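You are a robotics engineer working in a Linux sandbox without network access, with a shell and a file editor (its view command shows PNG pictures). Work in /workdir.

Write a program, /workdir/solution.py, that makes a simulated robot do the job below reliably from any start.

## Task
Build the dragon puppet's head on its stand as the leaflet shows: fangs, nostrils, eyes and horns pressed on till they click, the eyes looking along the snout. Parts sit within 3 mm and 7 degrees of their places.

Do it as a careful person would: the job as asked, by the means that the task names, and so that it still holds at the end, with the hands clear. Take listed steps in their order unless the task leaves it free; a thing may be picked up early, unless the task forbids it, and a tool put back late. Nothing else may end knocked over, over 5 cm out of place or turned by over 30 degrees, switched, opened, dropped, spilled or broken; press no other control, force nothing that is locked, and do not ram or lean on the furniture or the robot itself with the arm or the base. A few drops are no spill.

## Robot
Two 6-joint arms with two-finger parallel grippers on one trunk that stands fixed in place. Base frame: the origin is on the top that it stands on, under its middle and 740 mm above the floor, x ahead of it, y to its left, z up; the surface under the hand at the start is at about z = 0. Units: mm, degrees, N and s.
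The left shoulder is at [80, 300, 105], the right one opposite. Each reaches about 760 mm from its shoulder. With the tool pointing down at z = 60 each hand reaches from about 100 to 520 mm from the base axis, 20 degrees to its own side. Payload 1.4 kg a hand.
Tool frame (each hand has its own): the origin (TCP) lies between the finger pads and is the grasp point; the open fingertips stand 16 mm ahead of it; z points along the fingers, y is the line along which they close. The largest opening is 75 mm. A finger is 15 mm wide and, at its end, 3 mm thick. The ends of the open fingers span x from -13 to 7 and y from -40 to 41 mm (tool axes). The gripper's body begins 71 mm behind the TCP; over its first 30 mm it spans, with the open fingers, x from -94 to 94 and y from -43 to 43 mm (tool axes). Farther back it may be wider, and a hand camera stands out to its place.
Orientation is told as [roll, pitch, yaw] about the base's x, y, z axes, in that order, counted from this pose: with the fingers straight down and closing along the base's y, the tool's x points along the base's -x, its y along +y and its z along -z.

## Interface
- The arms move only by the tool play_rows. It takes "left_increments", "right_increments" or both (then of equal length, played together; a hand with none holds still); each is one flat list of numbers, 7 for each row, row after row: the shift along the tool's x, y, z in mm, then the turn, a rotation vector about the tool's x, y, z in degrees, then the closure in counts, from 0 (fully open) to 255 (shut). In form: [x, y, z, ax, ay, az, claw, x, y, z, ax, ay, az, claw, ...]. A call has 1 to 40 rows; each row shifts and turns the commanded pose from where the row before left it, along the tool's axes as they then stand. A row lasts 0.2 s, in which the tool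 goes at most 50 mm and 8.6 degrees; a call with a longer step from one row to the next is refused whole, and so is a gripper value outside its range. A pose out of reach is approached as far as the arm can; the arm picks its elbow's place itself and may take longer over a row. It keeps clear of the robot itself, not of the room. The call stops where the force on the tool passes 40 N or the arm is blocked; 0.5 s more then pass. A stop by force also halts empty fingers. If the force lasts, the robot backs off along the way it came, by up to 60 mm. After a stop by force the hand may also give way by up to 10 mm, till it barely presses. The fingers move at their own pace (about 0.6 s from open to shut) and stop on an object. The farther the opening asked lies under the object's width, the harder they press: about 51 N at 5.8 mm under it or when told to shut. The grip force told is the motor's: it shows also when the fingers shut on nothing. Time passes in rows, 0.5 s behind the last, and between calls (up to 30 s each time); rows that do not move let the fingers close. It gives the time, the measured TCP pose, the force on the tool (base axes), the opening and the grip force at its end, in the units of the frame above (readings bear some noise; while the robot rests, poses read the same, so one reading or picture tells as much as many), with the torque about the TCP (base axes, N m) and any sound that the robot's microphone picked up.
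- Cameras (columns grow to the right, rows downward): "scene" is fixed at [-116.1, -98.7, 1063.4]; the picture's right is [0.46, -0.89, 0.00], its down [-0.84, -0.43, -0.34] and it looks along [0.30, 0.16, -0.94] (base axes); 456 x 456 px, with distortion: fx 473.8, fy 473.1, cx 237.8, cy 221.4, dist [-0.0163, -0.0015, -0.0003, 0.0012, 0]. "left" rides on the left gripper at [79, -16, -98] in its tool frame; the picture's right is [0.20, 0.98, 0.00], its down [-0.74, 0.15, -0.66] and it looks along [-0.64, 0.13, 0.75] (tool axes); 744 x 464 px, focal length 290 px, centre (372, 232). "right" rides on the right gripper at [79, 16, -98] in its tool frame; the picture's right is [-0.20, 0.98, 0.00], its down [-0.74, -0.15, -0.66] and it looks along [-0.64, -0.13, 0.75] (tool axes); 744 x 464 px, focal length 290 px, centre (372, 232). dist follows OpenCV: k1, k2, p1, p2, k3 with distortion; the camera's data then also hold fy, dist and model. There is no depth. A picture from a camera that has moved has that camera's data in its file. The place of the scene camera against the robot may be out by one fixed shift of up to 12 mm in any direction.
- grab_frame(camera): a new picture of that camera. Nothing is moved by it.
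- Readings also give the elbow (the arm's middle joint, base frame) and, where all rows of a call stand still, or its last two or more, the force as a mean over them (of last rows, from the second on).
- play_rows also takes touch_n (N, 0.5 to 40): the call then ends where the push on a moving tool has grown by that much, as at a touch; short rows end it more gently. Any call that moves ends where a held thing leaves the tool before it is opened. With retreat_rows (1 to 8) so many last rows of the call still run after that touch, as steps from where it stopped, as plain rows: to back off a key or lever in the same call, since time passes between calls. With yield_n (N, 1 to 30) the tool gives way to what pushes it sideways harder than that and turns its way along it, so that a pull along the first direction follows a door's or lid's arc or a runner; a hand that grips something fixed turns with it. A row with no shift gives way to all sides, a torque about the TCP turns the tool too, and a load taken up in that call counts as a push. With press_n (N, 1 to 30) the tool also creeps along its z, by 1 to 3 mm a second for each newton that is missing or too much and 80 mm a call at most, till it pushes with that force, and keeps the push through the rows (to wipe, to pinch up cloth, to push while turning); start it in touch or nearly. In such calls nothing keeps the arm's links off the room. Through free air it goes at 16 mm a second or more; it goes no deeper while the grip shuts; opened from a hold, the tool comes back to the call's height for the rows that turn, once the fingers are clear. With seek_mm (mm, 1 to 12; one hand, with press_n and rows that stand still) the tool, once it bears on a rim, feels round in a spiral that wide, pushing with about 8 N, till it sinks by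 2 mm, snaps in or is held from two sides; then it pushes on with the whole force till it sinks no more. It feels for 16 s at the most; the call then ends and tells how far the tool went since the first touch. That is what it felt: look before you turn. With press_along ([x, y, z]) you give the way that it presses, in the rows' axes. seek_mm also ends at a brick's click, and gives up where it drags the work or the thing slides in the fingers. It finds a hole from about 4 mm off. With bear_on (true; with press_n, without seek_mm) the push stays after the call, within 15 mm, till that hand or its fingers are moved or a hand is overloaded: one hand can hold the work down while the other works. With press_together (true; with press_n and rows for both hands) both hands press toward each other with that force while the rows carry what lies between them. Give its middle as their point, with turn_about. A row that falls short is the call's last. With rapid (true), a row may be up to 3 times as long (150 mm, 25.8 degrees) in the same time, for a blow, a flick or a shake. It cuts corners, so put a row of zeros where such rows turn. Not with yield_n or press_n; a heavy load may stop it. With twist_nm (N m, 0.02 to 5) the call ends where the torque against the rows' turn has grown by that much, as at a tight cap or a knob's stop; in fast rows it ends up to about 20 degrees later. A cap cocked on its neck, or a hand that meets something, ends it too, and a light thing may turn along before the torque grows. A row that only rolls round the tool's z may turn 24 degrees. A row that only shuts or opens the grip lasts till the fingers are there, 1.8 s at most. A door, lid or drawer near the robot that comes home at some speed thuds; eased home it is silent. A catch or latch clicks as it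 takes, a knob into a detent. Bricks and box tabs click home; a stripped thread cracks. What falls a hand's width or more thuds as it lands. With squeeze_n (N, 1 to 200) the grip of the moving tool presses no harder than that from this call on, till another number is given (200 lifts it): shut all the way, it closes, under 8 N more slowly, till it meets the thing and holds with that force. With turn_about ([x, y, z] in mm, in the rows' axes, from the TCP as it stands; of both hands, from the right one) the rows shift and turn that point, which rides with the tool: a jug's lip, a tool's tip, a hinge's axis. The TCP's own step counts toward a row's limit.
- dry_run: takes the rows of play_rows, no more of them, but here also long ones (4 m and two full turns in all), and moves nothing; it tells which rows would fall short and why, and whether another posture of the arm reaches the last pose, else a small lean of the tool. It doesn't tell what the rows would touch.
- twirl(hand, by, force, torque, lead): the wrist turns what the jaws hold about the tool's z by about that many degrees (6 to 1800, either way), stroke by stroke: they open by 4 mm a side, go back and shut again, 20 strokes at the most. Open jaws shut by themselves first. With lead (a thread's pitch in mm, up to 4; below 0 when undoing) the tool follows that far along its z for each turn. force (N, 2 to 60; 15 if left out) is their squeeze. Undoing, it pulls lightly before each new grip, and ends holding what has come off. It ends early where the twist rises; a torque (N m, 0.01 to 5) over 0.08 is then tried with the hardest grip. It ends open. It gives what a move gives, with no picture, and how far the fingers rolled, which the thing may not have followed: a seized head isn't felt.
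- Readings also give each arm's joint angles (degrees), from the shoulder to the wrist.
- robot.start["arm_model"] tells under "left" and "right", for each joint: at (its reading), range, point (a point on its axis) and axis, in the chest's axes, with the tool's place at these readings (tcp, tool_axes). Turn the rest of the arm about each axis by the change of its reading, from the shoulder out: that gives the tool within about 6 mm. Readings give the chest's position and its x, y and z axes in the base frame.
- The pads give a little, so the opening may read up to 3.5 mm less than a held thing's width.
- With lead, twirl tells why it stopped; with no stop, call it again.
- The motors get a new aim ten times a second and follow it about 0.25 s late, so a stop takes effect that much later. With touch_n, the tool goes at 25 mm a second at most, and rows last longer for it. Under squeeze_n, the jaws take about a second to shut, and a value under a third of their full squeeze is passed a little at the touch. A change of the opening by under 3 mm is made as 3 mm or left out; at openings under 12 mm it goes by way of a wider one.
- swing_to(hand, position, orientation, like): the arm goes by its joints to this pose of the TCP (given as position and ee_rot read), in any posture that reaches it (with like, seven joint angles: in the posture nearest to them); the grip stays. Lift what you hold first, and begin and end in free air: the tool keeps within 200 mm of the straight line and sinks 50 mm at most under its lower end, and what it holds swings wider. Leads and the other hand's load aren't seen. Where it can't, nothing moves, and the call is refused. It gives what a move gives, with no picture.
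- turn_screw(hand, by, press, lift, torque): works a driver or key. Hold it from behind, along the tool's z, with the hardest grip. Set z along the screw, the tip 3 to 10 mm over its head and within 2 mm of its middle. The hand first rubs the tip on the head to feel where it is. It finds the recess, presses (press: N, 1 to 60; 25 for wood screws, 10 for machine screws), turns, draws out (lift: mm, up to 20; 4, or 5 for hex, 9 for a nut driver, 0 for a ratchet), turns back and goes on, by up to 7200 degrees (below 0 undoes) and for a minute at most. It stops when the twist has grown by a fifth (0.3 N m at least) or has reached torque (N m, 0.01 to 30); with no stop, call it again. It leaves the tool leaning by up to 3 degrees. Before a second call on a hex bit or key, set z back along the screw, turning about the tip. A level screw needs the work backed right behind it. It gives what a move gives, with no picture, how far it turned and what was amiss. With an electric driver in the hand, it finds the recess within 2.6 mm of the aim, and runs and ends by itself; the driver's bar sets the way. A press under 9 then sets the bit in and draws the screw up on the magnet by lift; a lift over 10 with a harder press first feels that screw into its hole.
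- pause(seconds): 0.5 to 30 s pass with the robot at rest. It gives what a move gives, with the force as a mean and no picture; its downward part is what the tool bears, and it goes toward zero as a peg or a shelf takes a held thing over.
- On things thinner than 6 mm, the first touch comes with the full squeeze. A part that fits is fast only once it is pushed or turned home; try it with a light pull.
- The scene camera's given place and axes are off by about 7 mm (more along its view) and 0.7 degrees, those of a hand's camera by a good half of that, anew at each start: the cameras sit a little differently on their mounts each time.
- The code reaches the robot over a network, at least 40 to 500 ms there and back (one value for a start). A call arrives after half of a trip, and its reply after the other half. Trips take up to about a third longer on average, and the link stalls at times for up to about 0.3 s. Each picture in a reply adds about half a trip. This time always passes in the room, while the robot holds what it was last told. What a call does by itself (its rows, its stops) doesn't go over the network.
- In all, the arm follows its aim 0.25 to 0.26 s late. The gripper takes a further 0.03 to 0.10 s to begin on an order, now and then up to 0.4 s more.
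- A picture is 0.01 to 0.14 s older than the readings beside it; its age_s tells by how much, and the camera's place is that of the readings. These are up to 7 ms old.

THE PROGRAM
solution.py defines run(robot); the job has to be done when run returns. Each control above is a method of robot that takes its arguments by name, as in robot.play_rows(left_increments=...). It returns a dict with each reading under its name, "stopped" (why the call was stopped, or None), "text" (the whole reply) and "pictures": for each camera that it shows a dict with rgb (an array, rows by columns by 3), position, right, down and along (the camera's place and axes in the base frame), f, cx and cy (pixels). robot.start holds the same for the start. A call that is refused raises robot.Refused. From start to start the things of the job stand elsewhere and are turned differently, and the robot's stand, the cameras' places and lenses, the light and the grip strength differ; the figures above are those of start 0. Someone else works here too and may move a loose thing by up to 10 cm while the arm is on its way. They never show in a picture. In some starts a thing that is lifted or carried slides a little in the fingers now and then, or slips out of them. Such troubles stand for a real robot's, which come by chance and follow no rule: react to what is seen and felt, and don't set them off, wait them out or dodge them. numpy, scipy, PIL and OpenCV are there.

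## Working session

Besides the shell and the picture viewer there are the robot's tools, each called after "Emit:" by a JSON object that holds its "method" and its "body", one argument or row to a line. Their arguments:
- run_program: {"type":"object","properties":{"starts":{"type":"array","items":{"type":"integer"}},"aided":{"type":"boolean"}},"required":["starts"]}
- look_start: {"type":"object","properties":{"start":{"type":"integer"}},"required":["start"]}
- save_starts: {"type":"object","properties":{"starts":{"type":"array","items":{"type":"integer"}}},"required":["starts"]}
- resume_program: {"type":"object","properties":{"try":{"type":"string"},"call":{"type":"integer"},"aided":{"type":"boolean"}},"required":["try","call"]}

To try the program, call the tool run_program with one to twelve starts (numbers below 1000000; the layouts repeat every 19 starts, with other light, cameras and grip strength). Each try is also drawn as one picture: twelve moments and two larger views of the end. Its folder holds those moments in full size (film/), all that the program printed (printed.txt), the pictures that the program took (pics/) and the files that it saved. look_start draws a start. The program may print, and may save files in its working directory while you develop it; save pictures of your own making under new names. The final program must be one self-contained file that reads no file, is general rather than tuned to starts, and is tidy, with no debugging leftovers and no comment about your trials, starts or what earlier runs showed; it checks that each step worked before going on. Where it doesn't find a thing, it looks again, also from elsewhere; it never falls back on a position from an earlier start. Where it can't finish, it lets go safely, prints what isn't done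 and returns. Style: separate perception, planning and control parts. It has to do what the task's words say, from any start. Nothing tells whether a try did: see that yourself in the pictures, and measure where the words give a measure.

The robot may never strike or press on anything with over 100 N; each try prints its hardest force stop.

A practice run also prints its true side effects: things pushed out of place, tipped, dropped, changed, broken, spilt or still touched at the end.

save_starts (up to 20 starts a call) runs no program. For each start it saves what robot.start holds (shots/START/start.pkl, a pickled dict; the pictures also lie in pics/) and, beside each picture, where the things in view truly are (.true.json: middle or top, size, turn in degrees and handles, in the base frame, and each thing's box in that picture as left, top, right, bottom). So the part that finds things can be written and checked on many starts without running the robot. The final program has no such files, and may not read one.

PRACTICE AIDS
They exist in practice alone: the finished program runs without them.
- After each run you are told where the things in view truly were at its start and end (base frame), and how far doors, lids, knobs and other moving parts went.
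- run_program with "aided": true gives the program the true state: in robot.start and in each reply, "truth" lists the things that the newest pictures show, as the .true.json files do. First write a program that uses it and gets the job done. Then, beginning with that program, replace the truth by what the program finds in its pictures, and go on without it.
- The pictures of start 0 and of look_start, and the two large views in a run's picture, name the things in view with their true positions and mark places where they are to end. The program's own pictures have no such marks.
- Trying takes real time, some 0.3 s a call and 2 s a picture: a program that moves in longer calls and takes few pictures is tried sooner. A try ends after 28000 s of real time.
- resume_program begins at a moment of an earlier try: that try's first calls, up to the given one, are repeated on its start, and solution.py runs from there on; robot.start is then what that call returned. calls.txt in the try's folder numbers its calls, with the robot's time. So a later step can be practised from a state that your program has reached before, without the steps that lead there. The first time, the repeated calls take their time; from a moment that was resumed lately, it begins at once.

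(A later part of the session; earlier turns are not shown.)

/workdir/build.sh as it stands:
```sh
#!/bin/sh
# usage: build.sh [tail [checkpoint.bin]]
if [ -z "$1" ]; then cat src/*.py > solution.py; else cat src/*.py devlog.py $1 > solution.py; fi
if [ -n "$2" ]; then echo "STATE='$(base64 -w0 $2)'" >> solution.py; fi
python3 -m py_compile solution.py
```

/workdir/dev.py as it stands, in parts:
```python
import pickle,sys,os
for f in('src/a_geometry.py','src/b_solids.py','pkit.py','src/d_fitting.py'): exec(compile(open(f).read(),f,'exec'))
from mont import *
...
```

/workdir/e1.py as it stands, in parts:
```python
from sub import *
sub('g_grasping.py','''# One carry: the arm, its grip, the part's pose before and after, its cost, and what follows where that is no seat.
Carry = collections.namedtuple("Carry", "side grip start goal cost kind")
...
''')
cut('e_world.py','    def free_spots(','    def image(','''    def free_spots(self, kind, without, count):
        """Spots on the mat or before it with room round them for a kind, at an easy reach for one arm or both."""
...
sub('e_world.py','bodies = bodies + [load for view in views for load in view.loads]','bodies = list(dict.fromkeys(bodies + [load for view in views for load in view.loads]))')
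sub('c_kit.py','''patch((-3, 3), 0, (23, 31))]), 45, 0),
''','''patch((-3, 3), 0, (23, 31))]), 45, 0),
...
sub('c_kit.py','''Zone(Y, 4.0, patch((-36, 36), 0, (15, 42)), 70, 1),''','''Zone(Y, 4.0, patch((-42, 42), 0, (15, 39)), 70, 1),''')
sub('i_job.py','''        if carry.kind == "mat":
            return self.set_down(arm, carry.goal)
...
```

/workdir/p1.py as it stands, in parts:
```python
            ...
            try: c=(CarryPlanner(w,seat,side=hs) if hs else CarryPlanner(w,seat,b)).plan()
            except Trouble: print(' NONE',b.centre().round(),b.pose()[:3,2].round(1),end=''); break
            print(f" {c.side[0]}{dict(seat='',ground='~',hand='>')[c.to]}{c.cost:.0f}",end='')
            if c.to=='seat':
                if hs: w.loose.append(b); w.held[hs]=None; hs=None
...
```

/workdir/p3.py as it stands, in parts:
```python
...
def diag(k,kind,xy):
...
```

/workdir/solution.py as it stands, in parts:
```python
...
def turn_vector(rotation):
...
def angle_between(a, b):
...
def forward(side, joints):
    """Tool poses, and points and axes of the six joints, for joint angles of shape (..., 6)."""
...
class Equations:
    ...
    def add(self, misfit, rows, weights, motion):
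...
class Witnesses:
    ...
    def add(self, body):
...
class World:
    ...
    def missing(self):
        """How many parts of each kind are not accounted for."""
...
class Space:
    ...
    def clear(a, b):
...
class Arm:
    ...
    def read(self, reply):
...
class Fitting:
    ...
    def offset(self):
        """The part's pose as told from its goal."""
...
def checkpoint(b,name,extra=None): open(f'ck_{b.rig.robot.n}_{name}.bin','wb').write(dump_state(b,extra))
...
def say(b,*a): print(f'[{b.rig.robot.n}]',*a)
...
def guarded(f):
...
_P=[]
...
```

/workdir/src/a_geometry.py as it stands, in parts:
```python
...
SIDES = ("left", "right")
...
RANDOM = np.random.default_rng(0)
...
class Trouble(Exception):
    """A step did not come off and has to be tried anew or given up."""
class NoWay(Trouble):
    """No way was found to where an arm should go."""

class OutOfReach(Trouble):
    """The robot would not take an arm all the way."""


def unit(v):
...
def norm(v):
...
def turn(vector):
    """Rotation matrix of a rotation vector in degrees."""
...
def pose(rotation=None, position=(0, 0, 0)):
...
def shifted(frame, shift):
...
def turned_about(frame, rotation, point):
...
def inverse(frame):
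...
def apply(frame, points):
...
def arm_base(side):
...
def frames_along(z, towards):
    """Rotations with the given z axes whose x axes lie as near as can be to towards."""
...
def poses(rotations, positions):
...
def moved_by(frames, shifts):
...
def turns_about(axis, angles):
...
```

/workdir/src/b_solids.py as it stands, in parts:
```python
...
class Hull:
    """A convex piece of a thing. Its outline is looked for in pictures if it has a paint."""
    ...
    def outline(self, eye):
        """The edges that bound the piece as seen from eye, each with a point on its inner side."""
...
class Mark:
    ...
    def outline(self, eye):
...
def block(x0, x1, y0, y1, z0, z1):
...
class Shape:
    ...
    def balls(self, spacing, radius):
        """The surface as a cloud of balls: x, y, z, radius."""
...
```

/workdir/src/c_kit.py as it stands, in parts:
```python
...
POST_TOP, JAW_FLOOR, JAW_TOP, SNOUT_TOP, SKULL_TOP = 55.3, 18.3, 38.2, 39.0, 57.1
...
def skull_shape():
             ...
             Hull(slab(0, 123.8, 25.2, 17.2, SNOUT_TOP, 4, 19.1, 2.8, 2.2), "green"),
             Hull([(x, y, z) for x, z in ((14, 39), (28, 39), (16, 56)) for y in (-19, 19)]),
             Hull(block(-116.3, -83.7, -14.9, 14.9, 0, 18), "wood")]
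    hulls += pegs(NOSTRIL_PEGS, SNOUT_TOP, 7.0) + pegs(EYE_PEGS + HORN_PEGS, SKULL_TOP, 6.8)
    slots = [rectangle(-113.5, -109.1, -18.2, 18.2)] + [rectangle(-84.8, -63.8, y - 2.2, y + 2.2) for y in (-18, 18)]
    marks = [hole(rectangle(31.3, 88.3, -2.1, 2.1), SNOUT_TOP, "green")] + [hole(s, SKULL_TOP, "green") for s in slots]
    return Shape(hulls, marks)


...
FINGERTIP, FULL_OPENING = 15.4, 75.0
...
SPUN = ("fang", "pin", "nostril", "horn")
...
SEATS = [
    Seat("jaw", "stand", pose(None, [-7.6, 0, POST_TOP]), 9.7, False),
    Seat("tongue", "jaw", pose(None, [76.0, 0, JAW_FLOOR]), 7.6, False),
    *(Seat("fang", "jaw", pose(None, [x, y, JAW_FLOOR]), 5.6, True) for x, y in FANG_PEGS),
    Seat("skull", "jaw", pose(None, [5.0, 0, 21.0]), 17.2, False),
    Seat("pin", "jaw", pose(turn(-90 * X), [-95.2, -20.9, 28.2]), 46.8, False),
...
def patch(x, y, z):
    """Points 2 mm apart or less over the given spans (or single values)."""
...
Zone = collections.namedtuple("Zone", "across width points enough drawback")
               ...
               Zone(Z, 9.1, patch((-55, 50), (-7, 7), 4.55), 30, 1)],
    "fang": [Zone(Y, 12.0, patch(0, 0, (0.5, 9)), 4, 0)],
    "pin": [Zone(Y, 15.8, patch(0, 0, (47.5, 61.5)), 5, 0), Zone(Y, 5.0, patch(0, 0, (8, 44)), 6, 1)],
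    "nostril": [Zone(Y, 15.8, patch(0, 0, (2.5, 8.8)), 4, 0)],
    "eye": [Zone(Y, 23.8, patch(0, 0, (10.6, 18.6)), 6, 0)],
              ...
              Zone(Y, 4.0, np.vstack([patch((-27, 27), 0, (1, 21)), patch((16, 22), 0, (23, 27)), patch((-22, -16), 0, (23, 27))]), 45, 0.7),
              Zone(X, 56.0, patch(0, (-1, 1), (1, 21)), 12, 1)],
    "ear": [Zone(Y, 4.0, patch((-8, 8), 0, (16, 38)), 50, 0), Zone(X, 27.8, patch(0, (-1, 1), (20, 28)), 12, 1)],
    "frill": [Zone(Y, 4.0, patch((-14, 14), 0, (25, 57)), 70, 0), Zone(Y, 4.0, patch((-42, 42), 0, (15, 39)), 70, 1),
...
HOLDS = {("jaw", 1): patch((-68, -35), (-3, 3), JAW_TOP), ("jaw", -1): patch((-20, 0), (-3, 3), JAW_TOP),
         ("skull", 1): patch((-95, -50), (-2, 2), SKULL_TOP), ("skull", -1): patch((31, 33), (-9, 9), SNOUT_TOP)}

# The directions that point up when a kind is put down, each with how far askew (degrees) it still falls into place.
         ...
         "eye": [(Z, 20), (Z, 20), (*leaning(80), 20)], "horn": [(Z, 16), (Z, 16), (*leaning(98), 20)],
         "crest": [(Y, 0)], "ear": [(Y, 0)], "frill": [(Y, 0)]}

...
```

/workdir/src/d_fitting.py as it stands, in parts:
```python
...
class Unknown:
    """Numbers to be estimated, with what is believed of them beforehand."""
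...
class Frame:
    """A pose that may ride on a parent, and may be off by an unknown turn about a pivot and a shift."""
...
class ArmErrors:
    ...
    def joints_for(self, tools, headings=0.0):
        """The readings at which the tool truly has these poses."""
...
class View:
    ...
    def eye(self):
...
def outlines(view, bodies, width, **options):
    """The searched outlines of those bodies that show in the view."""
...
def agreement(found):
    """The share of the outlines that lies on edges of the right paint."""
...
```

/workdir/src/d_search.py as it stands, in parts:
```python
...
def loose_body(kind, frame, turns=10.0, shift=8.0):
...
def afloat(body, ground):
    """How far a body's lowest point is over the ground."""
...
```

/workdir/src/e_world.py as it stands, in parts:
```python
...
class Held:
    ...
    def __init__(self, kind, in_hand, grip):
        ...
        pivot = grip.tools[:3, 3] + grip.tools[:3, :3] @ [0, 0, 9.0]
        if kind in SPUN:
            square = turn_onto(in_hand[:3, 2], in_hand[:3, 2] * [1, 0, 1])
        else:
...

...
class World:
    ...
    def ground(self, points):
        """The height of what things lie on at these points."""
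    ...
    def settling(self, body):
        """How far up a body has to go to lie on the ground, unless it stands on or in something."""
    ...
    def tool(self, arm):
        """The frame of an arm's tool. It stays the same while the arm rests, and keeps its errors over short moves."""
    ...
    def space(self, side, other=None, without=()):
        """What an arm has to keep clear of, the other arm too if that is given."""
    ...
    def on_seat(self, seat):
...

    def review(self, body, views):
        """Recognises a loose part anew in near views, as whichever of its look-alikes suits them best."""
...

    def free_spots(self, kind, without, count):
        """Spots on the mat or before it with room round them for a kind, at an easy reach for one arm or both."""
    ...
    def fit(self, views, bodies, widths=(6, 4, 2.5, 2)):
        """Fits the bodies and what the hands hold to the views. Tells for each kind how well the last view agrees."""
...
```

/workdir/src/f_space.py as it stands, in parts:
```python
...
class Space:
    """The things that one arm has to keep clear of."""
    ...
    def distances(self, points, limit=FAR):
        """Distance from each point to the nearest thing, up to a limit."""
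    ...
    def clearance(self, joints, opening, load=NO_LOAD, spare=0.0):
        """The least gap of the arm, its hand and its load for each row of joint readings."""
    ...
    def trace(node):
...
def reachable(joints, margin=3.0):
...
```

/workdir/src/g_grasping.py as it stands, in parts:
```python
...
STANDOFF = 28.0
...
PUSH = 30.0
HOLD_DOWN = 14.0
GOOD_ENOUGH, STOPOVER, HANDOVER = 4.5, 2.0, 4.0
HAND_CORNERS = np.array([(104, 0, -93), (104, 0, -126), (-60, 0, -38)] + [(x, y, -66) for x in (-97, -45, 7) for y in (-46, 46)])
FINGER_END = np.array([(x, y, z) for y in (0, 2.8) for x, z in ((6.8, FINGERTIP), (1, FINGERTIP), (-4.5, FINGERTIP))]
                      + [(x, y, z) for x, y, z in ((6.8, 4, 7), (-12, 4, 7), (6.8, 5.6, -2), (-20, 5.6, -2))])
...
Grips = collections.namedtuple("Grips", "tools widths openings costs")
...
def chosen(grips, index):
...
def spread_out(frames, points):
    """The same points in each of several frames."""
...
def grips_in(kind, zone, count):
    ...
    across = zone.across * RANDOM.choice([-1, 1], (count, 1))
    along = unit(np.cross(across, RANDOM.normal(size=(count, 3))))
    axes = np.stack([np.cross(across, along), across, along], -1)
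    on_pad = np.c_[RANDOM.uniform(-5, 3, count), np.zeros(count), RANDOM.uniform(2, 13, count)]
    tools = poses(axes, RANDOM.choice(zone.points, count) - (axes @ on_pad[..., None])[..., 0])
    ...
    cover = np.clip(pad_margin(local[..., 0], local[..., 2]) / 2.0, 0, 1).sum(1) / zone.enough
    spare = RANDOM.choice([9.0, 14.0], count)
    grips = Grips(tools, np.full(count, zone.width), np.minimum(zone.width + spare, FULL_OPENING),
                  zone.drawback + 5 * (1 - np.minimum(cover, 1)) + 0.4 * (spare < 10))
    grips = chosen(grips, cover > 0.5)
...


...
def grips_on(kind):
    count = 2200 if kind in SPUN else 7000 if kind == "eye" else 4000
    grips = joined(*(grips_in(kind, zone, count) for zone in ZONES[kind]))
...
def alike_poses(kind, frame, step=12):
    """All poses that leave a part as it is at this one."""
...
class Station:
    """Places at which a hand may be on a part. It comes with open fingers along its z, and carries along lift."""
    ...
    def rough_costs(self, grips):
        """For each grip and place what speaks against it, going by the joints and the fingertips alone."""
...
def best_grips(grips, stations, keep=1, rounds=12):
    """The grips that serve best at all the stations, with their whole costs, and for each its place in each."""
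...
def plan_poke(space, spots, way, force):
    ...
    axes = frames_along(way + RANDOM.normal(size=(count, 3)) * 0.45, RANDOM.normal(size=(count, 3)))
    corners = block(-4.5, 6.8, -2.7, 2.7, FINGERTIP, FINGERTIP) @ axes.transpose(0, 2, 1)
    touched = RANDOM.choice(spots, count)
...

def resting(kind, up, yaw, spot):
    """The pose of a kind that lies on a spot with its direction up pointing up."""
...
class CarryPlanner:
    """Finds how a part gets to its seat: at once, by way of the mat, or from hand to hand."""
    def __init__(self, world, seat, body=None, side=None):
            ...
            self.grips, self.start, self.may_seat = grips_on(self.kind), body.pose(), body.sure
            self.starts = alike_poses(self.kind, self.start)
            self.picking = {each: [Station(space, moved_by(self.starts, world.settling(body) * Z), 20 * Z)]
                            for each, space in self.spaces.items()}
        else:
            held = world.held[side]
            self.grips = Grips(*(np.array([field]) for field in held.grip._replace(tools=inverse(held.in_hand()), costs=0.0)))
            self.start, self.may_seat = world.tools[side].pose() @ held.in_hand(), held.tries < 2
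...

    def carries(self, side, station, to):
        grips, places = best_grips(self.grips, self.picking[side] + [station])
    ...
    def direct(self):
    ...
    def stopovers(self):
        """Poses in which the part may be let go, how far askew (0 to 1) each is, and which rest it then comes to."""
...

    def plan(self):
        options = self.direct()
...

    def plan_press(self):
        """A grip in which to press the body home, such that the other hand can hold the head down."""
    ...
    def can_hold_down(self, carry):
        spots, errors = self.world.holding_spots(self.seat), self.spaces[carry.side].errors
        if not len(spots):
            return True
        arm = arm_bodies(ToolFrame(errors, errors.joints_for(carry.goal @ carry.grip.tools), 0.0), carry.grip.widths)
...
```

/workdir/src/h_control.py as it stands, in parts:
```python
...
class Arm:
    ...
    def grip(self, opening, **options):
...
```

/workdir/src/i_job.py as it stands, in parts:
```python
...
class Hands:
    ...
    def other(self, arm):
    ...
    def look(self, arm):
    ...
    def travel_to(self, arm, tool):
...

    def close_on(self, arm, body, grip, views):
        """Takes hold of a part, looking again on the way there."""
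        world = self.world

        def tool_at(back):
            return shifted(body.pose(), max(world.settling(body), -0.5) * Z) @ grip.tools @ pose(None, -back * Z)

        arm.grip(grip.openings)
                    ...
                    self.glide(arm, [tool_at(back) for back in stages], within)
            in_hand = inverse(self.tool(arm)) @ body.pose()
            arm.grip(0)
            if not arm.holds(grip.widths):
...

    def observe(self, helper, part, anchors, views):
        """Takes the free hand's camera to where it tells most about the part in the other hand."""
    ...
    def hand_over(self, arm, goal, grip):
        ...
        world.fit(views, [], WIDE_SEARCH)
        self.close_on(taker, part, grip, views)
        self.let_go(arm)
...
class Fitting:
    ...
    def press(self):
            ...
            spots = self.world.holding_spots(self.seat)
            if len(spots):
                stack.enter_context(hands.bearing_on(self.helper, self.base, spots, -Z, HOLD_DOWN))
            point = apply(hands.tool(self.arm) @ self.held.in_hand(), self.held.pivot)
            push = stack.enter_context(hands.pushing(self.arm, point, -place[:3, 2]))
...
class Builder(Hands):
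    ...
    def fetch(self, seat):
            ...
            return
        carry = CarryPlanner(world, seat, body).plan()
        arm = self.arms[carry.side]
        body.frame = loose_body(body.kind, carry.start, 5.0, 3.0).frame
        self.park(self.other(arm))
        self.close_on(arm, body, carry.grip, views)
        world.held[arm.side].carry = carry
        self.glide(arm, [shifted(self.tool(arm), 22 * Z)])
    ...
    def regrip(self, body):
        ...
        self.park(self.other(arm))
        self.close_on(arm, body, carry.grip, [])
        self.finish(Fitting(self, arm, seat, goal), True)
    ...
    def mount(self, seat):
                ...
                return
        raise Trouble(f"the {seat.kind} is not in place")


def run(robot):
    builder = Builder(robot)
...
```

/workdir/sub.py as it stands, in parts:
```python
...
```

```bash
cd /workdir && python3 - <<'EOF'
from sub import *
# kit
sub('c_kit.py','''             Hull([(x, y, z) for x, z in ((14, 39), (28, 39), (16, 56)) for y in (-19, 19)]),
             Hull(block(-116.3, -83.7, -14.9, 14.9, 0, 18), "wood")]
''','''             Hull(block(-116.3, -83.7, -14.9, 14.9, 0, 18), "wood")]
    hulls += [Hull([(x, y, z) for x, z in ((14, low), (28 - 0.7 * (low - 39), low), (28 - 0.7 * (high - 39), high), (14, high))
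                    for y in (-19, 19)]) for low, high in ((39, 42), (42, 46), (46, 50), (50, 56))]
''')
sub('c_kit.py','''    "fang": [Zone(Y, 12.0, patch(0, 0, (0.5, 9)), 4, 0)],
    "pin": [Zone(Y, 15.8, patch(0, 0, (47.5, 61.5)), 5, 0), Zone(Y, 5.0, patch(0, 0, (8, 44)), 6, 1)],
    "nostril": [Zone(Y, 15.8, patch(0, 0, (2.5, 8.8)), 4, 0)],''','''    "fang": [Zone(Y, 12.0, patch(0, 0, (0.5, 9)), 4, 0), Zone(Z, 17.9, patch((-0.5, 0.5), (-0.5, 0.5), 9), 4, 3)],
    "pin": [Zone(Y, 15.8, patch(0, 0, (47.5, 61.5)), 5, 0), Zone(Y, 5.0, patch(0, 0, (8, 44)), 6, 1),
            Zone(Z, 62.5, patch((-0.5, 0.5), (-0.5, 0.5), 31.2), 4, 4)],
    "nostril": [Zone(Y, 15.8, patch(0, 0, (2.5, 8.8)), 4, 0), Zone(Z, 12.0, patch((-3, 3), (-3, 3), 6), 18, 1.5)],''')
sub('c_kit.py','("skull", -1): patch((31, 33), (-9, 9), SNOUT_TOP)}','''
         ("skull", -1): np.vstack([patch((40, 70), y, SNOUT_TOP) for y in (-13, 13)])}''')
sub('c_kit.py','SKULL_TOP), \n','SKULL_TOP),\n')
# held
sub('e_world.py','''        if kind in SPUN:
            square''','''        if kind in SPUN and abs(grip.tools[2, 1]) < 0.5:
            square''')
# grips
sub('g_grasping.py','''    spare = RANDOM.choice([9.0, 14.0], count)
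    grips = Grips(tools, np.full(count, zone.width), np.minimum(zone.width + spare, FULL_OPENING),
                  zone.drawback + 5 * (1 - np.minimum(cover, 1)) + 0.4 * (spare < 10))''','''    spare = RANDOM.choice([5.5, 9.0, 14.0], count)
    grips = Grips(tools, np.full(count, zone.width), np.minimum(zone.width + spare, FULL_OPENING),
                  zone.drawback + 5 * (1 - np.minimum(cover, 1)) + 0.4 * (spare < 10) + 1.2 * (spare < 7))''')
sub('g_grasping.py','count = 2200 if kind in SPUN else 7000 if kind == "eye" else 4000','count = 3000 if kind in SPUN else 9000 if kind == "eye" else 5000')
sub('g_grasping.py','''def resting(kind, up''','''def plan_nudge(space, body, ground):
    """A tool pose from which shut fingers can sweep a part into more room, their shift, and its cost."""
    count, centre = 3000, body.centre()
    points, floor = apply(body.pose(), body.shape.balls(2.0, 0.0)[:, :3]), ground(centre[None])[0]
    points = RANDOM.permutation(points)[:300]
    ways = turns_about(Z, np.arange(0, 360, 10)) @ X
    others = Space(None, [other for other in space.bodies if other.kind != "table" and (other.kind != "mat" or not floor)])
    rooms = np.array([others.distances(points + step * ways[:, None]).min(1) for step in (0, 6, 15, NUDGE)])
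    strain = np.min([np.abs(norm((centre + NUDGE * ways - arm_base(side))[:, :2]) - 330) for side in SIDES], 0)
    drawbacks = np.where((rooms[1:] > np.minimum(rooms[0] - 0.3, 5)).all(0) & (ground(centre + 1.5 * NUDGE * ways) == floor),
                         strain / 15 - np.minimum(rooms[-1], 16) / 2, np.inf)
    index = RANDOM.integers(len(ways), size=count)
    ways, heights = ways[index], RANDOM.uniform(floor + 1, points[:, 2].max() - 1.6, count)
    axes = frames_along(RANDOM.normal(size=(count, 3)) * 0.4 - Z, RANDOM.normal(size=(count, 3)))
    tips = SHUT_TIP @ axes.transpose(0, 2, 1)
    in_lane = (points[:, 2] > heights[:, None]) & (np.abs(np.cross(ways, Z) @ (points - centre).T) < 7)
    behind = np.where(in_lane, ways @ (centre - points).T, 0).max(1) + np.ptp(tips @ ways[..., None], axis=1)[:, 0] / 2 + 2.5
    places = (centre - behind[:, None] * ways - tips.mean(1)) * [1, 1, 0] + (heights - tips[..., 2].min(1))[:, None] * Z
    tools = poses(axes, places)
    stages = [space.errors.joints_for(moved_by(tools, shift))
              for shift in (0 * Z, STANDOFF * Z, 0.3 * NUDGE * ways, NUDGE * ways, NUDGE * ways + STANDOFF * Z)]
    costs = drawbacks[index] + 4 * (heights - floor) / (points[:, 2].max() - floor) + 3 * (axes[:, :, 2] * ways).sum(1) ** 2
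    costs[~np.all([reachable(joints) for joints in stages], 0) | ~in_lane.any(1)] = np.inf
    costs[space.distances(spread_out(tools, SHUT_TIP), 3.0).min(1) < 0.3] = np.inf
    best = np.argsort(costs)[:min(300, np.isfinite(costs).sum())]
    for joints in stages:
        best = best[space.clearance(joints[best], 0.0, spare=3.0) > 0.3]
    return [(tools[k], NUDGE * ways[k], costs[k]) for k in best[:1]]


def resting(kind, up''')
sub('g_grasping.py','HOLD_DOWN = 14.0\n','HOLD_DOWN = 14.0\nNUDGE = 32.0\n')
sub('g_grasping.py','FINGER_END = np','SHUT_TIP = block(-4.5, 6.8, -2.7, 2.7, FINGERTIP, FINGERTIP)\nFINGER_END = np')
sub('g_grasping.py','corners = block(-4.5, 6.8, -2.7, 2.7, FINGERTIP, FINGERTIP) @','corners = SHUT_TIP @')
cut('g_grasping.py','''            self.starts = alike_poses(self.kind, self.start)
''','''        else:
            held = world.held[side]''','''            self.pick_from(alike_poses(self.kind, self.start))
''')
sub('g_grasping.py','''    def carries(self, side, station, to):''','''    def pick_from(self, starts):
        self.starts, places = starts, moved_by(starts, self.world.settling(self.body) * Z)
        self.picking = {side: [Station(space, places, 20 * Z)] for side, space in self.spaces.items()}

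    def carries(self, side, station, to):''')
cut('g_grasping.py','    def plan(self):','    def plan_press','''    def options(self):
        options = self.direct()
        for more, wanted in ((self.by_way_of_ground, GOOD_ENOUGH), (self.from_hand_to_hand, GOOD_ENOUGH + HANDOVER + 2)):
            if min((carry.cost for carry in options), default=np.inf) > wanted:
                options += [carry._replace(cost=0.8 * carry.cost + 0.6) for side in self.picking for carry in more(side)]
        return options

    def plan(self):
        """The best carry. As a last resort, wide open fingers meet a long part askew and turn it as they close."""
        options = self.options()
        for roll in (10, 20) if self.body and self.kind in ("jaw", "skull") else ():
            if not options:
                self.grips = self.grips._replace(openings=np.minimum(self.grips.widths + 12 + 0.6 * roll, FULL_OPENING))
                self.pick_from(self.start @ [turned_about(np.eye(4), turn(s * roll * X), self.body.shape.centre) for s in (1, -1)])
                options = self.options()
        if not options:
            raise NoGrip(f"no way to carry the {self.kind}")
        return min(options, key=lambda carry: carry.cost)

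    def plan_nudge(self):
        """The arm that best sweeps the body into more room, its tool's pose before that, and the shift."""
        options = [(side, *nudge) for side, space in self.spaces.items() for nudge in plan_nudge(space, self.body, self.world.ground)]
        if not options:
            raise Trouble(f"no way to get at the {self.kind}")
        return min(options, key=lambda option: option[-1])[:-1]

    def plan_release(self):
        """A carry that puts the held part down anywhere."""
        (side,), up = self.picking, self.start[2, :3]
        as_held = [resting(self.kind, up, RANDOM.uniform(0, 360), spot) for spot in self.world.free_spots(self.kind, None, 200)]
        for places in (next(self.stopovers()), np.array(as_held)):
            for carry in self.carries(side, Station(self.spaces[side], places, 20 * Z), "ground"):
                return carry
        raise NoWay(f"there is no place to put the {self.kind} down")

''')
sub('g_grasping.py','        if not len(spots):\n            return True','        if not len(spots) or not self.seat.clicks:\n            return True')
sub('a_geometry.py','class OutOfReach','''class NoGrip(Trouble):
    """A part cannot be gripped as it lies."""


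class OutOfReach''')
# job
sub('i_job.py','''    def close_on(self, arm, body, grip, views):
        """Takes hold of a part, looking again on the way there."""
        world = self.world

        def tool_at(back):
            return shifted(body.pose(), max(world.settling(body), -0.5) * Z) @ grip.tools @ pose(None, -back * Z)
''','''    def close_on(self, arm, body, start, grip, views):
        """Takes hold of a part as if its pose were start, looking again on the way there."""
        world, as_if = self.world, inverse(body.pose()) @ start

        def tool_at(back):
            return shifted(body.pose() @ as_if, max(world.settling(body), -0.5) * Z) @ grip.tools @ pose(None, -back * Z)
''')
sub('i_job.py','in_hand = inverse(self.tool(arm)) @ body.pose()\n','in_hand = inverse(self.tool(arm)) @ body.pose() @ as_if\n')
sub('i_job.py','self.close_on(taker, part, grip, views)','self.close_on(taker, part, part.pose(), grip, views)')
sub('i_job.py','self.close_on(arm, body, carry.grip, [])','self.close_on(arm, body, carry.start, carry.grip, [])')
sub('i_job.py','''        carry = CarryPlanner(world, seat, body).plan()
        arm = self.arms[carry.side]
        body.frame = loose_body(body.kind, carry.start, 5.0, 3.0).frame
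        self.park(self.other(arm))
        self.close_on(arm, body, carry.grip, views)
''','''        planner = CarryPlanner(world, seat, body)
        try:
            carry = planner.plan()
        except NoGrip:
            return self.nudge(body, *planner.plan_nudge())
        arm = self.arms[carry.side]
        body.frame = loose_body(body.kind, body.pose(), 5.0, 3.0).frame
        self.park(self.other(arm))
        self.close_on(arm, body, carry.start, carry.grip, views)
''')
sub('i_job.py','''    def observe(self, helper''','''    def nudge(self, body, side, tool, shift):
        """Sweeps a part along with shut fingers."""
        arm, on_part = self.arms[side], inverse(body.pose()) @ tool
        self.park(self.other(arm))
        arm.grip(0)
        self.travel_to(arm, shifted(tool, STANDOFF * Z))
        body.frame = Frame(body.pose(), Unknown([0.01] * 3 + [2.0] * 3))
        try:
            for height in (8, 0):
                self.world.fit([self.look(arm)], [body])
                self.glide(arm, [shifted(body.pose() @ on_part, height * Z)], 0.6)
            self.glide(arm, [shifted(body.pose() @ on_part, shift)], step=1.5)
            body.frame = loose_body(body.kind, shifted(body.pose(), 0.9 * shift)).frame
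        finally:
            self.glide(arm, [shifted(self.tool(arm), STANDOFF * Z)])

    def observe(self, helper''')
sub('i_job.py','''            if len(spots):
                stack.enter_context(hands.bearing_on(self.helper, self.base, spots, -Z, HOLD_DOWN))
''','''            with contextlib.suppress(() if self.seat.clicks else NoWay):
                if len(spots):
                    stack.enter_context(hands.bearing_on(self.helper, self.base, spots, -Z, HOLD_DOWN))
''')
cut('i_job.py','def run(robot):',None,'''    def review_head(self):
        """Looks at the head from all round. Parts that have left their seats are wanted again."""
        world = self.world
        points = np.array([body.centre() for body in world.built])
        views = self.sweep(points, (150, 230), 3, 6)
        world.review_built(views)

    def leave(self):
        """Puts down what the hands still hold and takes them clear of the work."""
        for arm in self.arms.values():
            held = self.world.held[arm.side]
            for _ in range(3):
                with contextlib.suppress(Trouble):
                    self.notice_losses()
                    if self.world.held[arm.side]:
                        seat = next(seat for seat in SEATS if seat.kind == held.kind)
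                        self.set_down(arm, CarryPlanner(self.world, seat, side=arm.side).plan_release().goal)
                    self.park(arm)
                    break

    def undone(self):
        return [seat for seat in SEATS if not (self.world.on_seat(seat) and self.world.on_seat(seat).home)]

    def build(self):
        self.survey()
        for _ in range(2):
            for seat in self.undone():
                self.mount(seat)
            self.review_head()
            if not self.undone():
                return


def run(robot):
    builder = Builder(robot)
    try:
        builder.build()
    except Trouble as trouble:
        print(f"Giving up: {trouble}.")
    builder.leave()
    undone = ", ".join(seat.kind for seat in builder.undone())
    print(f"Not done: {undone}." if undone else "The head is built.")
''')
sub('i_job.py','''is not in place")


    def review_head''','''is not in place")

    def review_head''')
sub('e_world.py','''    def review(self, body, views):''','''    def review_built(self, views):
        """Forgets the small parts that the views no longer show on their seats."""
        found = self.fit(views, [body for body in self.built if body.kind in ("jaw", "skull")])
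        small = [body for body in self.built if body.kind not in ("jaw", "skull")]
        found = [outline for view in views for outline in outlines(view, small, 2.5)]
        for body in small:
            own = [outline for outline in found if outline.body is body]
            print("FINAL", body.kind, sum(len(outline.trust) for outline in own), round(agreement(own), 2))
            if sum(len(outline.trust) for outline in own) > 60 and agreement(own) < 0.04:
                self.built.remove(body)
                self.trails.append(body.centre())

    def review(self, body, views):''')
sub('./p1.py',"except Trouble: print(' NONE',b.centre().round(),b.pose()[:3,2].round(1),end=''); break","""except Trouble:
                try: sd,tl,sh=CarryPlanner(w,seat,b).plan_nudge(); print(f' NUDGE {sd[0]}',b.centre().round(),sh[:2].round(),end=''); b.frame=Frame(shifted(b.pose(),.9*sh)); continue
                except Trouble: print(' NONE',b.centre().round(),b.pose()[:3,2].round(1),end=''); break""")
EOF
export OMP_NUM_THREADS=1 OPENBLAS_NUM_THREADS=1; (time python3 p1.py 2 3 5 > tmp/o1.txt 2>&1) 2>/dev/null & python3 p1.py 10 16 17 1 > tmp/o2.txt 2>&1; wait; cat tmp/o1.txt tmp/o2.txt
```

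```text
layout 2 y 198: jaw l0; ton l3; fan l~6 l2; fan l~7 l2; fan r~6 r4+l3; fan l~9 r4+l3; sku l0; pin r4; cre NUDGE r [406. -42.  30.] [ -0. -32.] l1; nos l2; nos l2; eye r~7 r~3 r~3 l1+l1; eye; ear l0; ear l0; hor NUDGE r [ 379. -153.   16.] [-28.  16.] r~4 l1; hor l2+l4; fri l0; 53s
layout 3 y 99: jaw l0; ton l4; fan l~9 l~6 l2; fan l~6 l2; fan l~8 l4+l3; fan r4+l3; sku l0; pin r4; cre r3; nos l2; nos l5; eye l1; eye r~3 l0; ear r0; ear r0; hor r~4 l1; hor l2+r4; fri r0; 40s
layout 5 y 88: jaw l0; ton l4; fan l~9 l2; fan r~6 l3; fan l~6 r4+l3; fan r~6 r4+l3; sku l>5 r0; pin r2; cre r3; nos l3+l3; nos l3; eye r4+l3; eye; ear r0; ear r0; hor r~6 r~5 r~4 l1; hor r1+r4; fri r0; 40s
layout 10 y -5: jaw l0; ton l4; fan l~9 l~7 l3; fan r~6 l2; fan l~8 l3+l3; fan NUDGE l [189. 271.   7.] [-11. -30.] l~6 l5+l3; sku l0; pin NUDGE r [ 281. -141.   16.] [32.  0.] NUDGE r [ 310. -141.   16.] [32.  0.] r~7 l2; cre r1; nos r3+l2; nos r3+l2; eye r0; eye r1; ear r0; ear r0; hor r~4 r1; hor r2+r4; fri r0; 61s
layout 16 y 185: jaw l0; ton l3; fan l~6 l2; fan l~8 l2; fan l4+l3; fan l~5 r4+l3; sku l0; pin r1; cre NUDGE r [423. -55.  30.] [ -6. -32.] l1; nos l3; nos l2; eye l1; eye; ear l0; ear l0; hor l~5 l~5 r~4 l1; hor r~3 r2+l4; fri l0; 42s
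layout 17 y 88: jaw l0; ton l4; fan l2; fan l~7 l2; fan l3+l3; fan l3+l3; sku l0; pin r2; cre r1; nos l3; nos r~6 r2+l2; eye l0; eye r3+l1; ear r0; ear r0; hor r~4 l1; hor l2+l4; fri r0; 20s
layout 1 y -7: jaw l0; ton l5; fan r~7 l3; fan NUDGE r [229. 193.  16.] [ 28. -16.] l~8 l2; fan r3+l3; fan l4+l3; sku l7; pin l2; cre r1; nos r3+l2; nos l3; eye r1+l3; eye r1; ear r0; ear r0; hor r~7 l~4 l1; hor r1+r4; fri r0; 34s
```

```bash
cd /workdir && cat > p5.py <<'EOF'
from p3 import *
w,p,b=diag(2,'crest',(406,-42))
g=chosen(p.grips,p.grips.widths>50); print(len(g.costs),np.unique(g.openings,return_counts=True))
def show(nm,g):
    if not len(g.costs): print(nm,0); return
    tip=spread_out(g.tools,np.array([[0,0,FINGERTIP]]))[:,0]; s=np.sign(g.tools[:,1,0]*1.0); ang=np.degrees(np.arctan2(g.tools[:,1,2]*s,-g.tools[:,2,2]))
    print(nm,len(g.costs),'z',np.percentile(tip[:,2],[0,10,50,90,100]).round(),'ang',np.percentile(ang,[0,10,50,90,100]).round(),np.unique(g.openings,return_counts=True))
show('pick',best_grips(g,p.picking['left'],800,30)[0])
r=p.seating['left'].rough_costs(g); show('rough seat',chosen(g,np.isfinite(r).any(1)))
show('seat',best_grips(g,[p.seating['left']],800,30)[0])
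gg=chosen(g,np.isfinite(r).any(1)); e=w.errors['left']
for i in range(min(4,len(gg.costs))):
    k=r[np.isfinite(r).any(1)][i].argmin(); t=p.seating['left'].places[k]@gg.tools[i]
    for back in (0,11,28):
        j=e.joints_for(t@pose(None,-back*Z)); print(back,j.round(),[(x.kind,round(Space(e,[x]).clearance(j,gg.openings[i],spare=3)[0],1)) for x in p.spaces['left'].bodies if Space(e,[x]).clearance(j,gg.openings[i],spare=3)[0]<3])
EOF
export OMP_NUM_THREADS=1 OPENBLAS_NUM_THREADS=1; time python3 p5.py
```

```text
2 crest [406. -42.  30.] axis [-0.01  0.01  1.  ] afloat -8.7 near [('table', np.float64(12.2)), ('mat', np.float64(3.3)), ('rack', np.float64(-2.8))]
   left rough 661 / 13919 exact 50 [1.5] prospect grips 400 places 0 / 240 ground 0 hand 0
   right rough 800 / 13919 exact 50 [0.1] prospect grips 0 places 0 / 240 ground 0 hand 0
4878 (array([61.5, 65. , 70. ]), array([1614, 1665, 1599]))
pick 167 z [12. 13. 14. 16. 18.] ang [-51. -47. -25. -12.  -8.] (array([61.5, 65. , 70. ]), array([55, 46, 66]))
rough seat 0
seat 0
real	0m4.484s
user	0m3.672s
sys	0m0.430s
```

```bash
cd /workdir && python3 - <<'EOF'
from sub import *
sub('c_kit.py','"crest": [(Y, 0)]','"crest": [(Z, 0), (Y, 0)]')
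sub('g_grasping.py','''        if not options:
            raise Trouble(f"no way to get at''','''        if not options or afloat(self.body, self.world.ground) < -5:
            raise Trouble(f"no way to get at''')
EOF
cat > p5.py <<'EOF'
from p3 import *
w,p,b=diag(2,'crest',(406,-42)); c=p.plan(); print(c.side,c.to,c.cost,c.goal.round(1))
for kind,seat in (('crest',SEATS[8]),('ear',SEATS[13]),('frill',SEATS[17])):
  for spot in ((300,-20,9),(250,330,9)):
    b2=loose_body(kind,resting(kind,Y,40,np.array(spot,float))); w.loose.append(b2)
    try: c=CarryPlanner(w,seat,b2).plan(); print(kind,spot,c.side,c.to,round(c.cost,1))
    except Trouble as t: print(kind,spot,t)
    w.loose.remove(b2)
EOF
export OMP_NUM_THREADS=1 OPENBLAS_NUM_THREADS=1; time python3 p5.py
```

```text
2 crest [406. -42.  30.] axis [-0.01  0.01  1.  ] afloat -8.7 near [('table', np.float64(12.2)), ('mat', np.float64(3.3)), ('rack', np.float64(-2.8))]
   left rough 661 / 13919 exact 50 [1.5] prospect grips 628 places 120 / 240 ground 1 hand 0
   right rough 800 / 13919 exact 50 [0.1] prospect grips 228 places 120 / 240 ground 1 hand 1
right ground 2.7116018246590197 [[ -0.3   1.    0.  241.6]
 [ -1.   -0.3   0.  -68.1]
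 [  0.    0.    1.    9. ]
 [  0.    0.    0.    1. ]]
crest (300, -20, 9) no way to carry the crest
crest (250, 330, 9) no way to carry the crest
ear (300, -20, 9) no way to carry the ear
ear (250, 330, 9) no way to carry the ear
frill (300, -20, 9) right hand 8.3
frill (250, 330, 9) left hand 8.5
real	0m15.606s
user	0m13.943s
sys	0m0.961s
```

```bash
cd /workdir && python3 - <<'EOF'
from sub import *
sub('g_grasping.py','''    along = unit(np.cross(across, RANDOM.normal(size=(count, 3))))
''','''    # Cubing draws a share of the directions toward the part's own axes.
    along = unit(np.cross(across, RANDOM.normal(size=(count, 3)) ** RANDOM.choice([1, 1, 3], (count, 1)) + 1e-6))
''')
sub('g_grasping.py','RANDOM.uniform(2, 13, count)]','np.minimum(RANDOM.uniform(2, 14, count), 13)]')
sub('c_kit.py','Zone(X, 56.0, patch(0, (-1, 1), (1, 21)), 12, 1)','Zone(X, 56.0, patch(0, (-1, 1), (1, 21)), 9, 1)')
sub('c_kit.py','Zone(X, 27.8, patch(0, (-1, 1), (20, 28)), 12, 1)','Zone(X, 27.8, patch(0, (-1, 1), (21, 27)), 8, 1)')
EOF
export OMP_NUM_THREADS=1 OPENBLAS_NUM_THREADS=1; time python3 p5.py
```

```text
2 crest [406. -42.  30.] axis [-0.01  0.01  1.  ] afloat -8.7 near [('table', np.float64(12.2)), ('mat', np.float64(3.3)), ('rack', np.float64(-2.8))]
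   left rough 555 / 13803 exact 50 [1.2] prospect grips 638 places 120 / 240 ground 1 hand 0
   right rough 890 / 13803 exact 50 [0.1] prospect grips 238 places 120 / 240 ground 1 hand 0
right ground 2.617391078562906 [[ -0.3   1.    0.  241.3]
 [ -1.   -0.3   0.  -38.1]
 [  0.    0.    1.    9. ]
 [  0.    0.    0.    1. ]]
crest (300, -20, 9) right hand 7.4
crest (250, 330, 9) left hand 10.0
ear (300, -20, 9) right seat 6.8
ear (250, 330, 9) no way to carry the ear
frill (300, -20, 9) right hand 7.3
frill (250, 330, 9) left hand 7.5
real	0m15.657s
user	0m13.830s
sys	0m1.098s
```

```bash
cd /workdir && df -h . | tail -1; du -sh runs; du -sh runs/024_start0; ls runs/024_start0 | head -8
cat > tail_b.py <<'EOF'
import builtins,time
_T0=time.time(); _LIMIT=75*60; _F=[None]; _EV=[]
def print(*a,**k):
    if _F[0] is None: _F[0]=open('trace.txt','a')
    builtins.print(*a,**k,file=_F[0],flush=True)
def _wrap(cls,name,after=None,before=None):
    f=getattr(cls,name)
    def g(s,*a,**k):
        if before: before(s,*a)
        r=f(s,*a,**k)
        if after: after(s,r,*a)
        return r
    setattr(cls,name,g)
_B=[None]; _P=[]
def _show(f,tag):
    o=f.offset(); say(f.hands,' ',tag,o[:3,3].round(1),turn_vector(o).round(1),'F',f.arm.force.round(),f.hands.rig.sounds or '')
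def _plan(s,c,*a): say(_B[0],s.kind,c.side,c.to,round(c.cost,1),'lean',round(angle_between((c.start@c.grip.tools)[:3,2],-Z)),round(angle_between((c.goal@c.grip.tools)[:3,2],-Z)),'w',c.grip.widths,c.grip.openings,'at',c.start[:3,3].round(),'to',c.goal[:3,3].round())
_wrap(Fitting,'align',lambda f,r:_show(f,'aligned')); _wrap(Fitting,'lower',lambda f,r:_show(f,'lowered')); _wrap(Fitting,'wiggle',lambda f,r,h:_show(f,'wiggled'))
_wrap(Fitting,'press',lambda f,r:(_show(f,'pressed'),print('    ',*_P),_P.clear()))
_wrap(Arm,'push',lambda s,r,*a:_P.append(f'{s.side[0]}{norm(s.force):.0f}@{forward(s.side,s.joints)[0][2,3]:.1f}'))
_wrap(CarryPlanner,'plan',_plan); _wrap(CarryPlanner,'plan_press',_plan)
_wrap(Hands,'nudge',before=lambda b,body,side,tool,shift:say(b,'NUDGE',body.kind,side,body.centre().round(),shift.round()))
_wrap(Builder,'sweep',lambda b,r,*a:say(b,'SWEPT',len(r)))
_wrap(World,'search',lambda w,r,*a:print('  missing',dict(w.missing())))
_wrap(World,'lose',lambda w,r,*a:say(_B[0],'LOST',a[0],a[1].round()))
def _heard(s,r,*a):
    if r.get('heard') and r['heard']!='snap' or r.get('stopped'): say(_B[0],'EVENT',r.get('heard'),r.get('stopped'))
_wrap(Rig,'call',_heard)
def _index(seat): return [i for i,s in enumerate(SEATS) if s is seat][0]
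def _before(b,seat):
    checkpoint(b,f's{_index(seat)}')
    if time.time()-_T0>_LIMIT: raise TimeoutError('dev limit')
_wrap(Builder,'advance',before=_before)
def through(b,last=99):
    _B[0]=b; w=b.world
    try:
        if w.stand is None: b.survey()
        for seat in b.undone():
            if _index(seat)>last: return
            n=b.rig.robot.n
            try: b.mount(seat); _EV.append(f'{seat.kind[:2]}{b.rig.robot.n-n}')
            except Trouble as t:
                say(b,'GAVE UP',t); _EV.append(f'{seat.kind.upper()}!{b.rig.robot.n-n}'); b.leave()
                if seat.kind in ('jaw','skull'): return
        b.review_head(); b.leave()
    except Exception as e:
        _EV.append(repr(e)[:80]); raise
    finally: builtins.print(*_EV,f'{(time.time()-_T0)/60:.0f}min')
run=guarded(lambda b,extra:through(b))
EOF
./build.sh tail_b.py && wc -l solution.py
```

```text
/dev/vda        252G  2.5G   79G   4% /
998M	runs
101M	runs/024_start0
calls.txt
ck_1017_s14.bin
ck_1038_s15.bin
ck_1063_s15.bin
ck_1071_s15.bin
ck_1087_s15.bin
ck_1124_s16.bin
ck_1141_s16.bin
3042 solution.py
```

```bash
cd /workdir && python3 -m pyflakes solution.py 2>&1 | head -5; cat > lint.py <<'EOF'
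"undefined global names / unused globals in the final build"
import ast,builtins,glob,symtable,collections
src=''.join(open(f).read() for f in sorted(glob.glob('src/*.py'))); top=symtable.symtable(src,'s','exec')
defined={s.get_name() for s in top.get_symbols() if s.is_assigned() or s.is_imported()}; used=set()
def walk(t):
    for s in t.get_symbols():
        if s.is_referenced() and (s.is_global() or t is top): used.add(s.get_name())
        if t.get_type()=='function' and s.is_local() and not s.is_referenced() and s.get_name()!='_' and not any(s.get_name() in [x.get_name() for x in c.get_symbols()] for c in t.get_children()) and s.get_name() not in('self','.0'): print('unused local',t.get_name(),s.get_name())
    for c in t.get_children(): walk(c)
walk(top); print('undefined',used-defined-set(dir(builtins))); print('unused',defined-used)
tree=ast.parse(src); attrs={n.attr for n in ast.walk(tree) if isinstance(n,ast.Attribute) and isinstance(n.ctx,ast.Load)}
print('unused methods',[f.name for c in ast.walk(tree) if isinstance(c,ast.ClassDef) for f in c.body if isinstance(f,ast.FunctionDef) and f.name not in attrs and f.name[0]!='_'])
print('unused attrs',{n.attr for n in ast.walk(tree) if isinstance(n,ast.Attribute) and isinstance(n.ctx,ast.Store)}-attrs)
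print('long lines',sum(len(l)>130 for l in src.splitlines()))
EOF
python3 lint.py
```

```text
python3.13: No module named pyflakes
unused local lathe x
unused local lathe y
unused local lathe count
unused local outside points
unused local balls spacing
unused local pegs profile
unused local plate paint
unused local plate x
unused local plate z
unused local genexpr k
unused local adjust bodies
unused local adjust options
unused local gone view
unused local gone body
unused local __init__ ground
unused local add mask
unused local painted tints
unused local probes paints
unused local probes skin
unused local sightings witnesses
unused local discover cells
unused local discover ground
unused local hand_bodies opening
unused local __init__ start
unused local space without
unused local lying kind
unused local free_spots without
unused local free_spots room
unused local witnesses without
unused local search missing
unused local hand_balls opening
unused local clearance axes
unused local covering_views side
unused local telling_views worth
unused local plan_nudge others
unused local between_hands centres
unused local __init__ goal
unused local pick_from places
unused local carries to
unused local carries grips
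unused local stopovers number
unused local options more
unused local plan_release up
unused local plan_press side
unused local plan_press grips
unused local follow step
unused local glide step
unused local tour side
unused local wiggle height
unused local fetch cost
undefined set()
unused {'least_squares', 'run', 'time', 'finger_shape'}
unused methods ['on_level']
unused attrs {'force', 'share', 'framed'}
long lines 5
```

```bash
cd /workdir && sed -i "/unused local/d" lint.py
```

```text
(no output)
```

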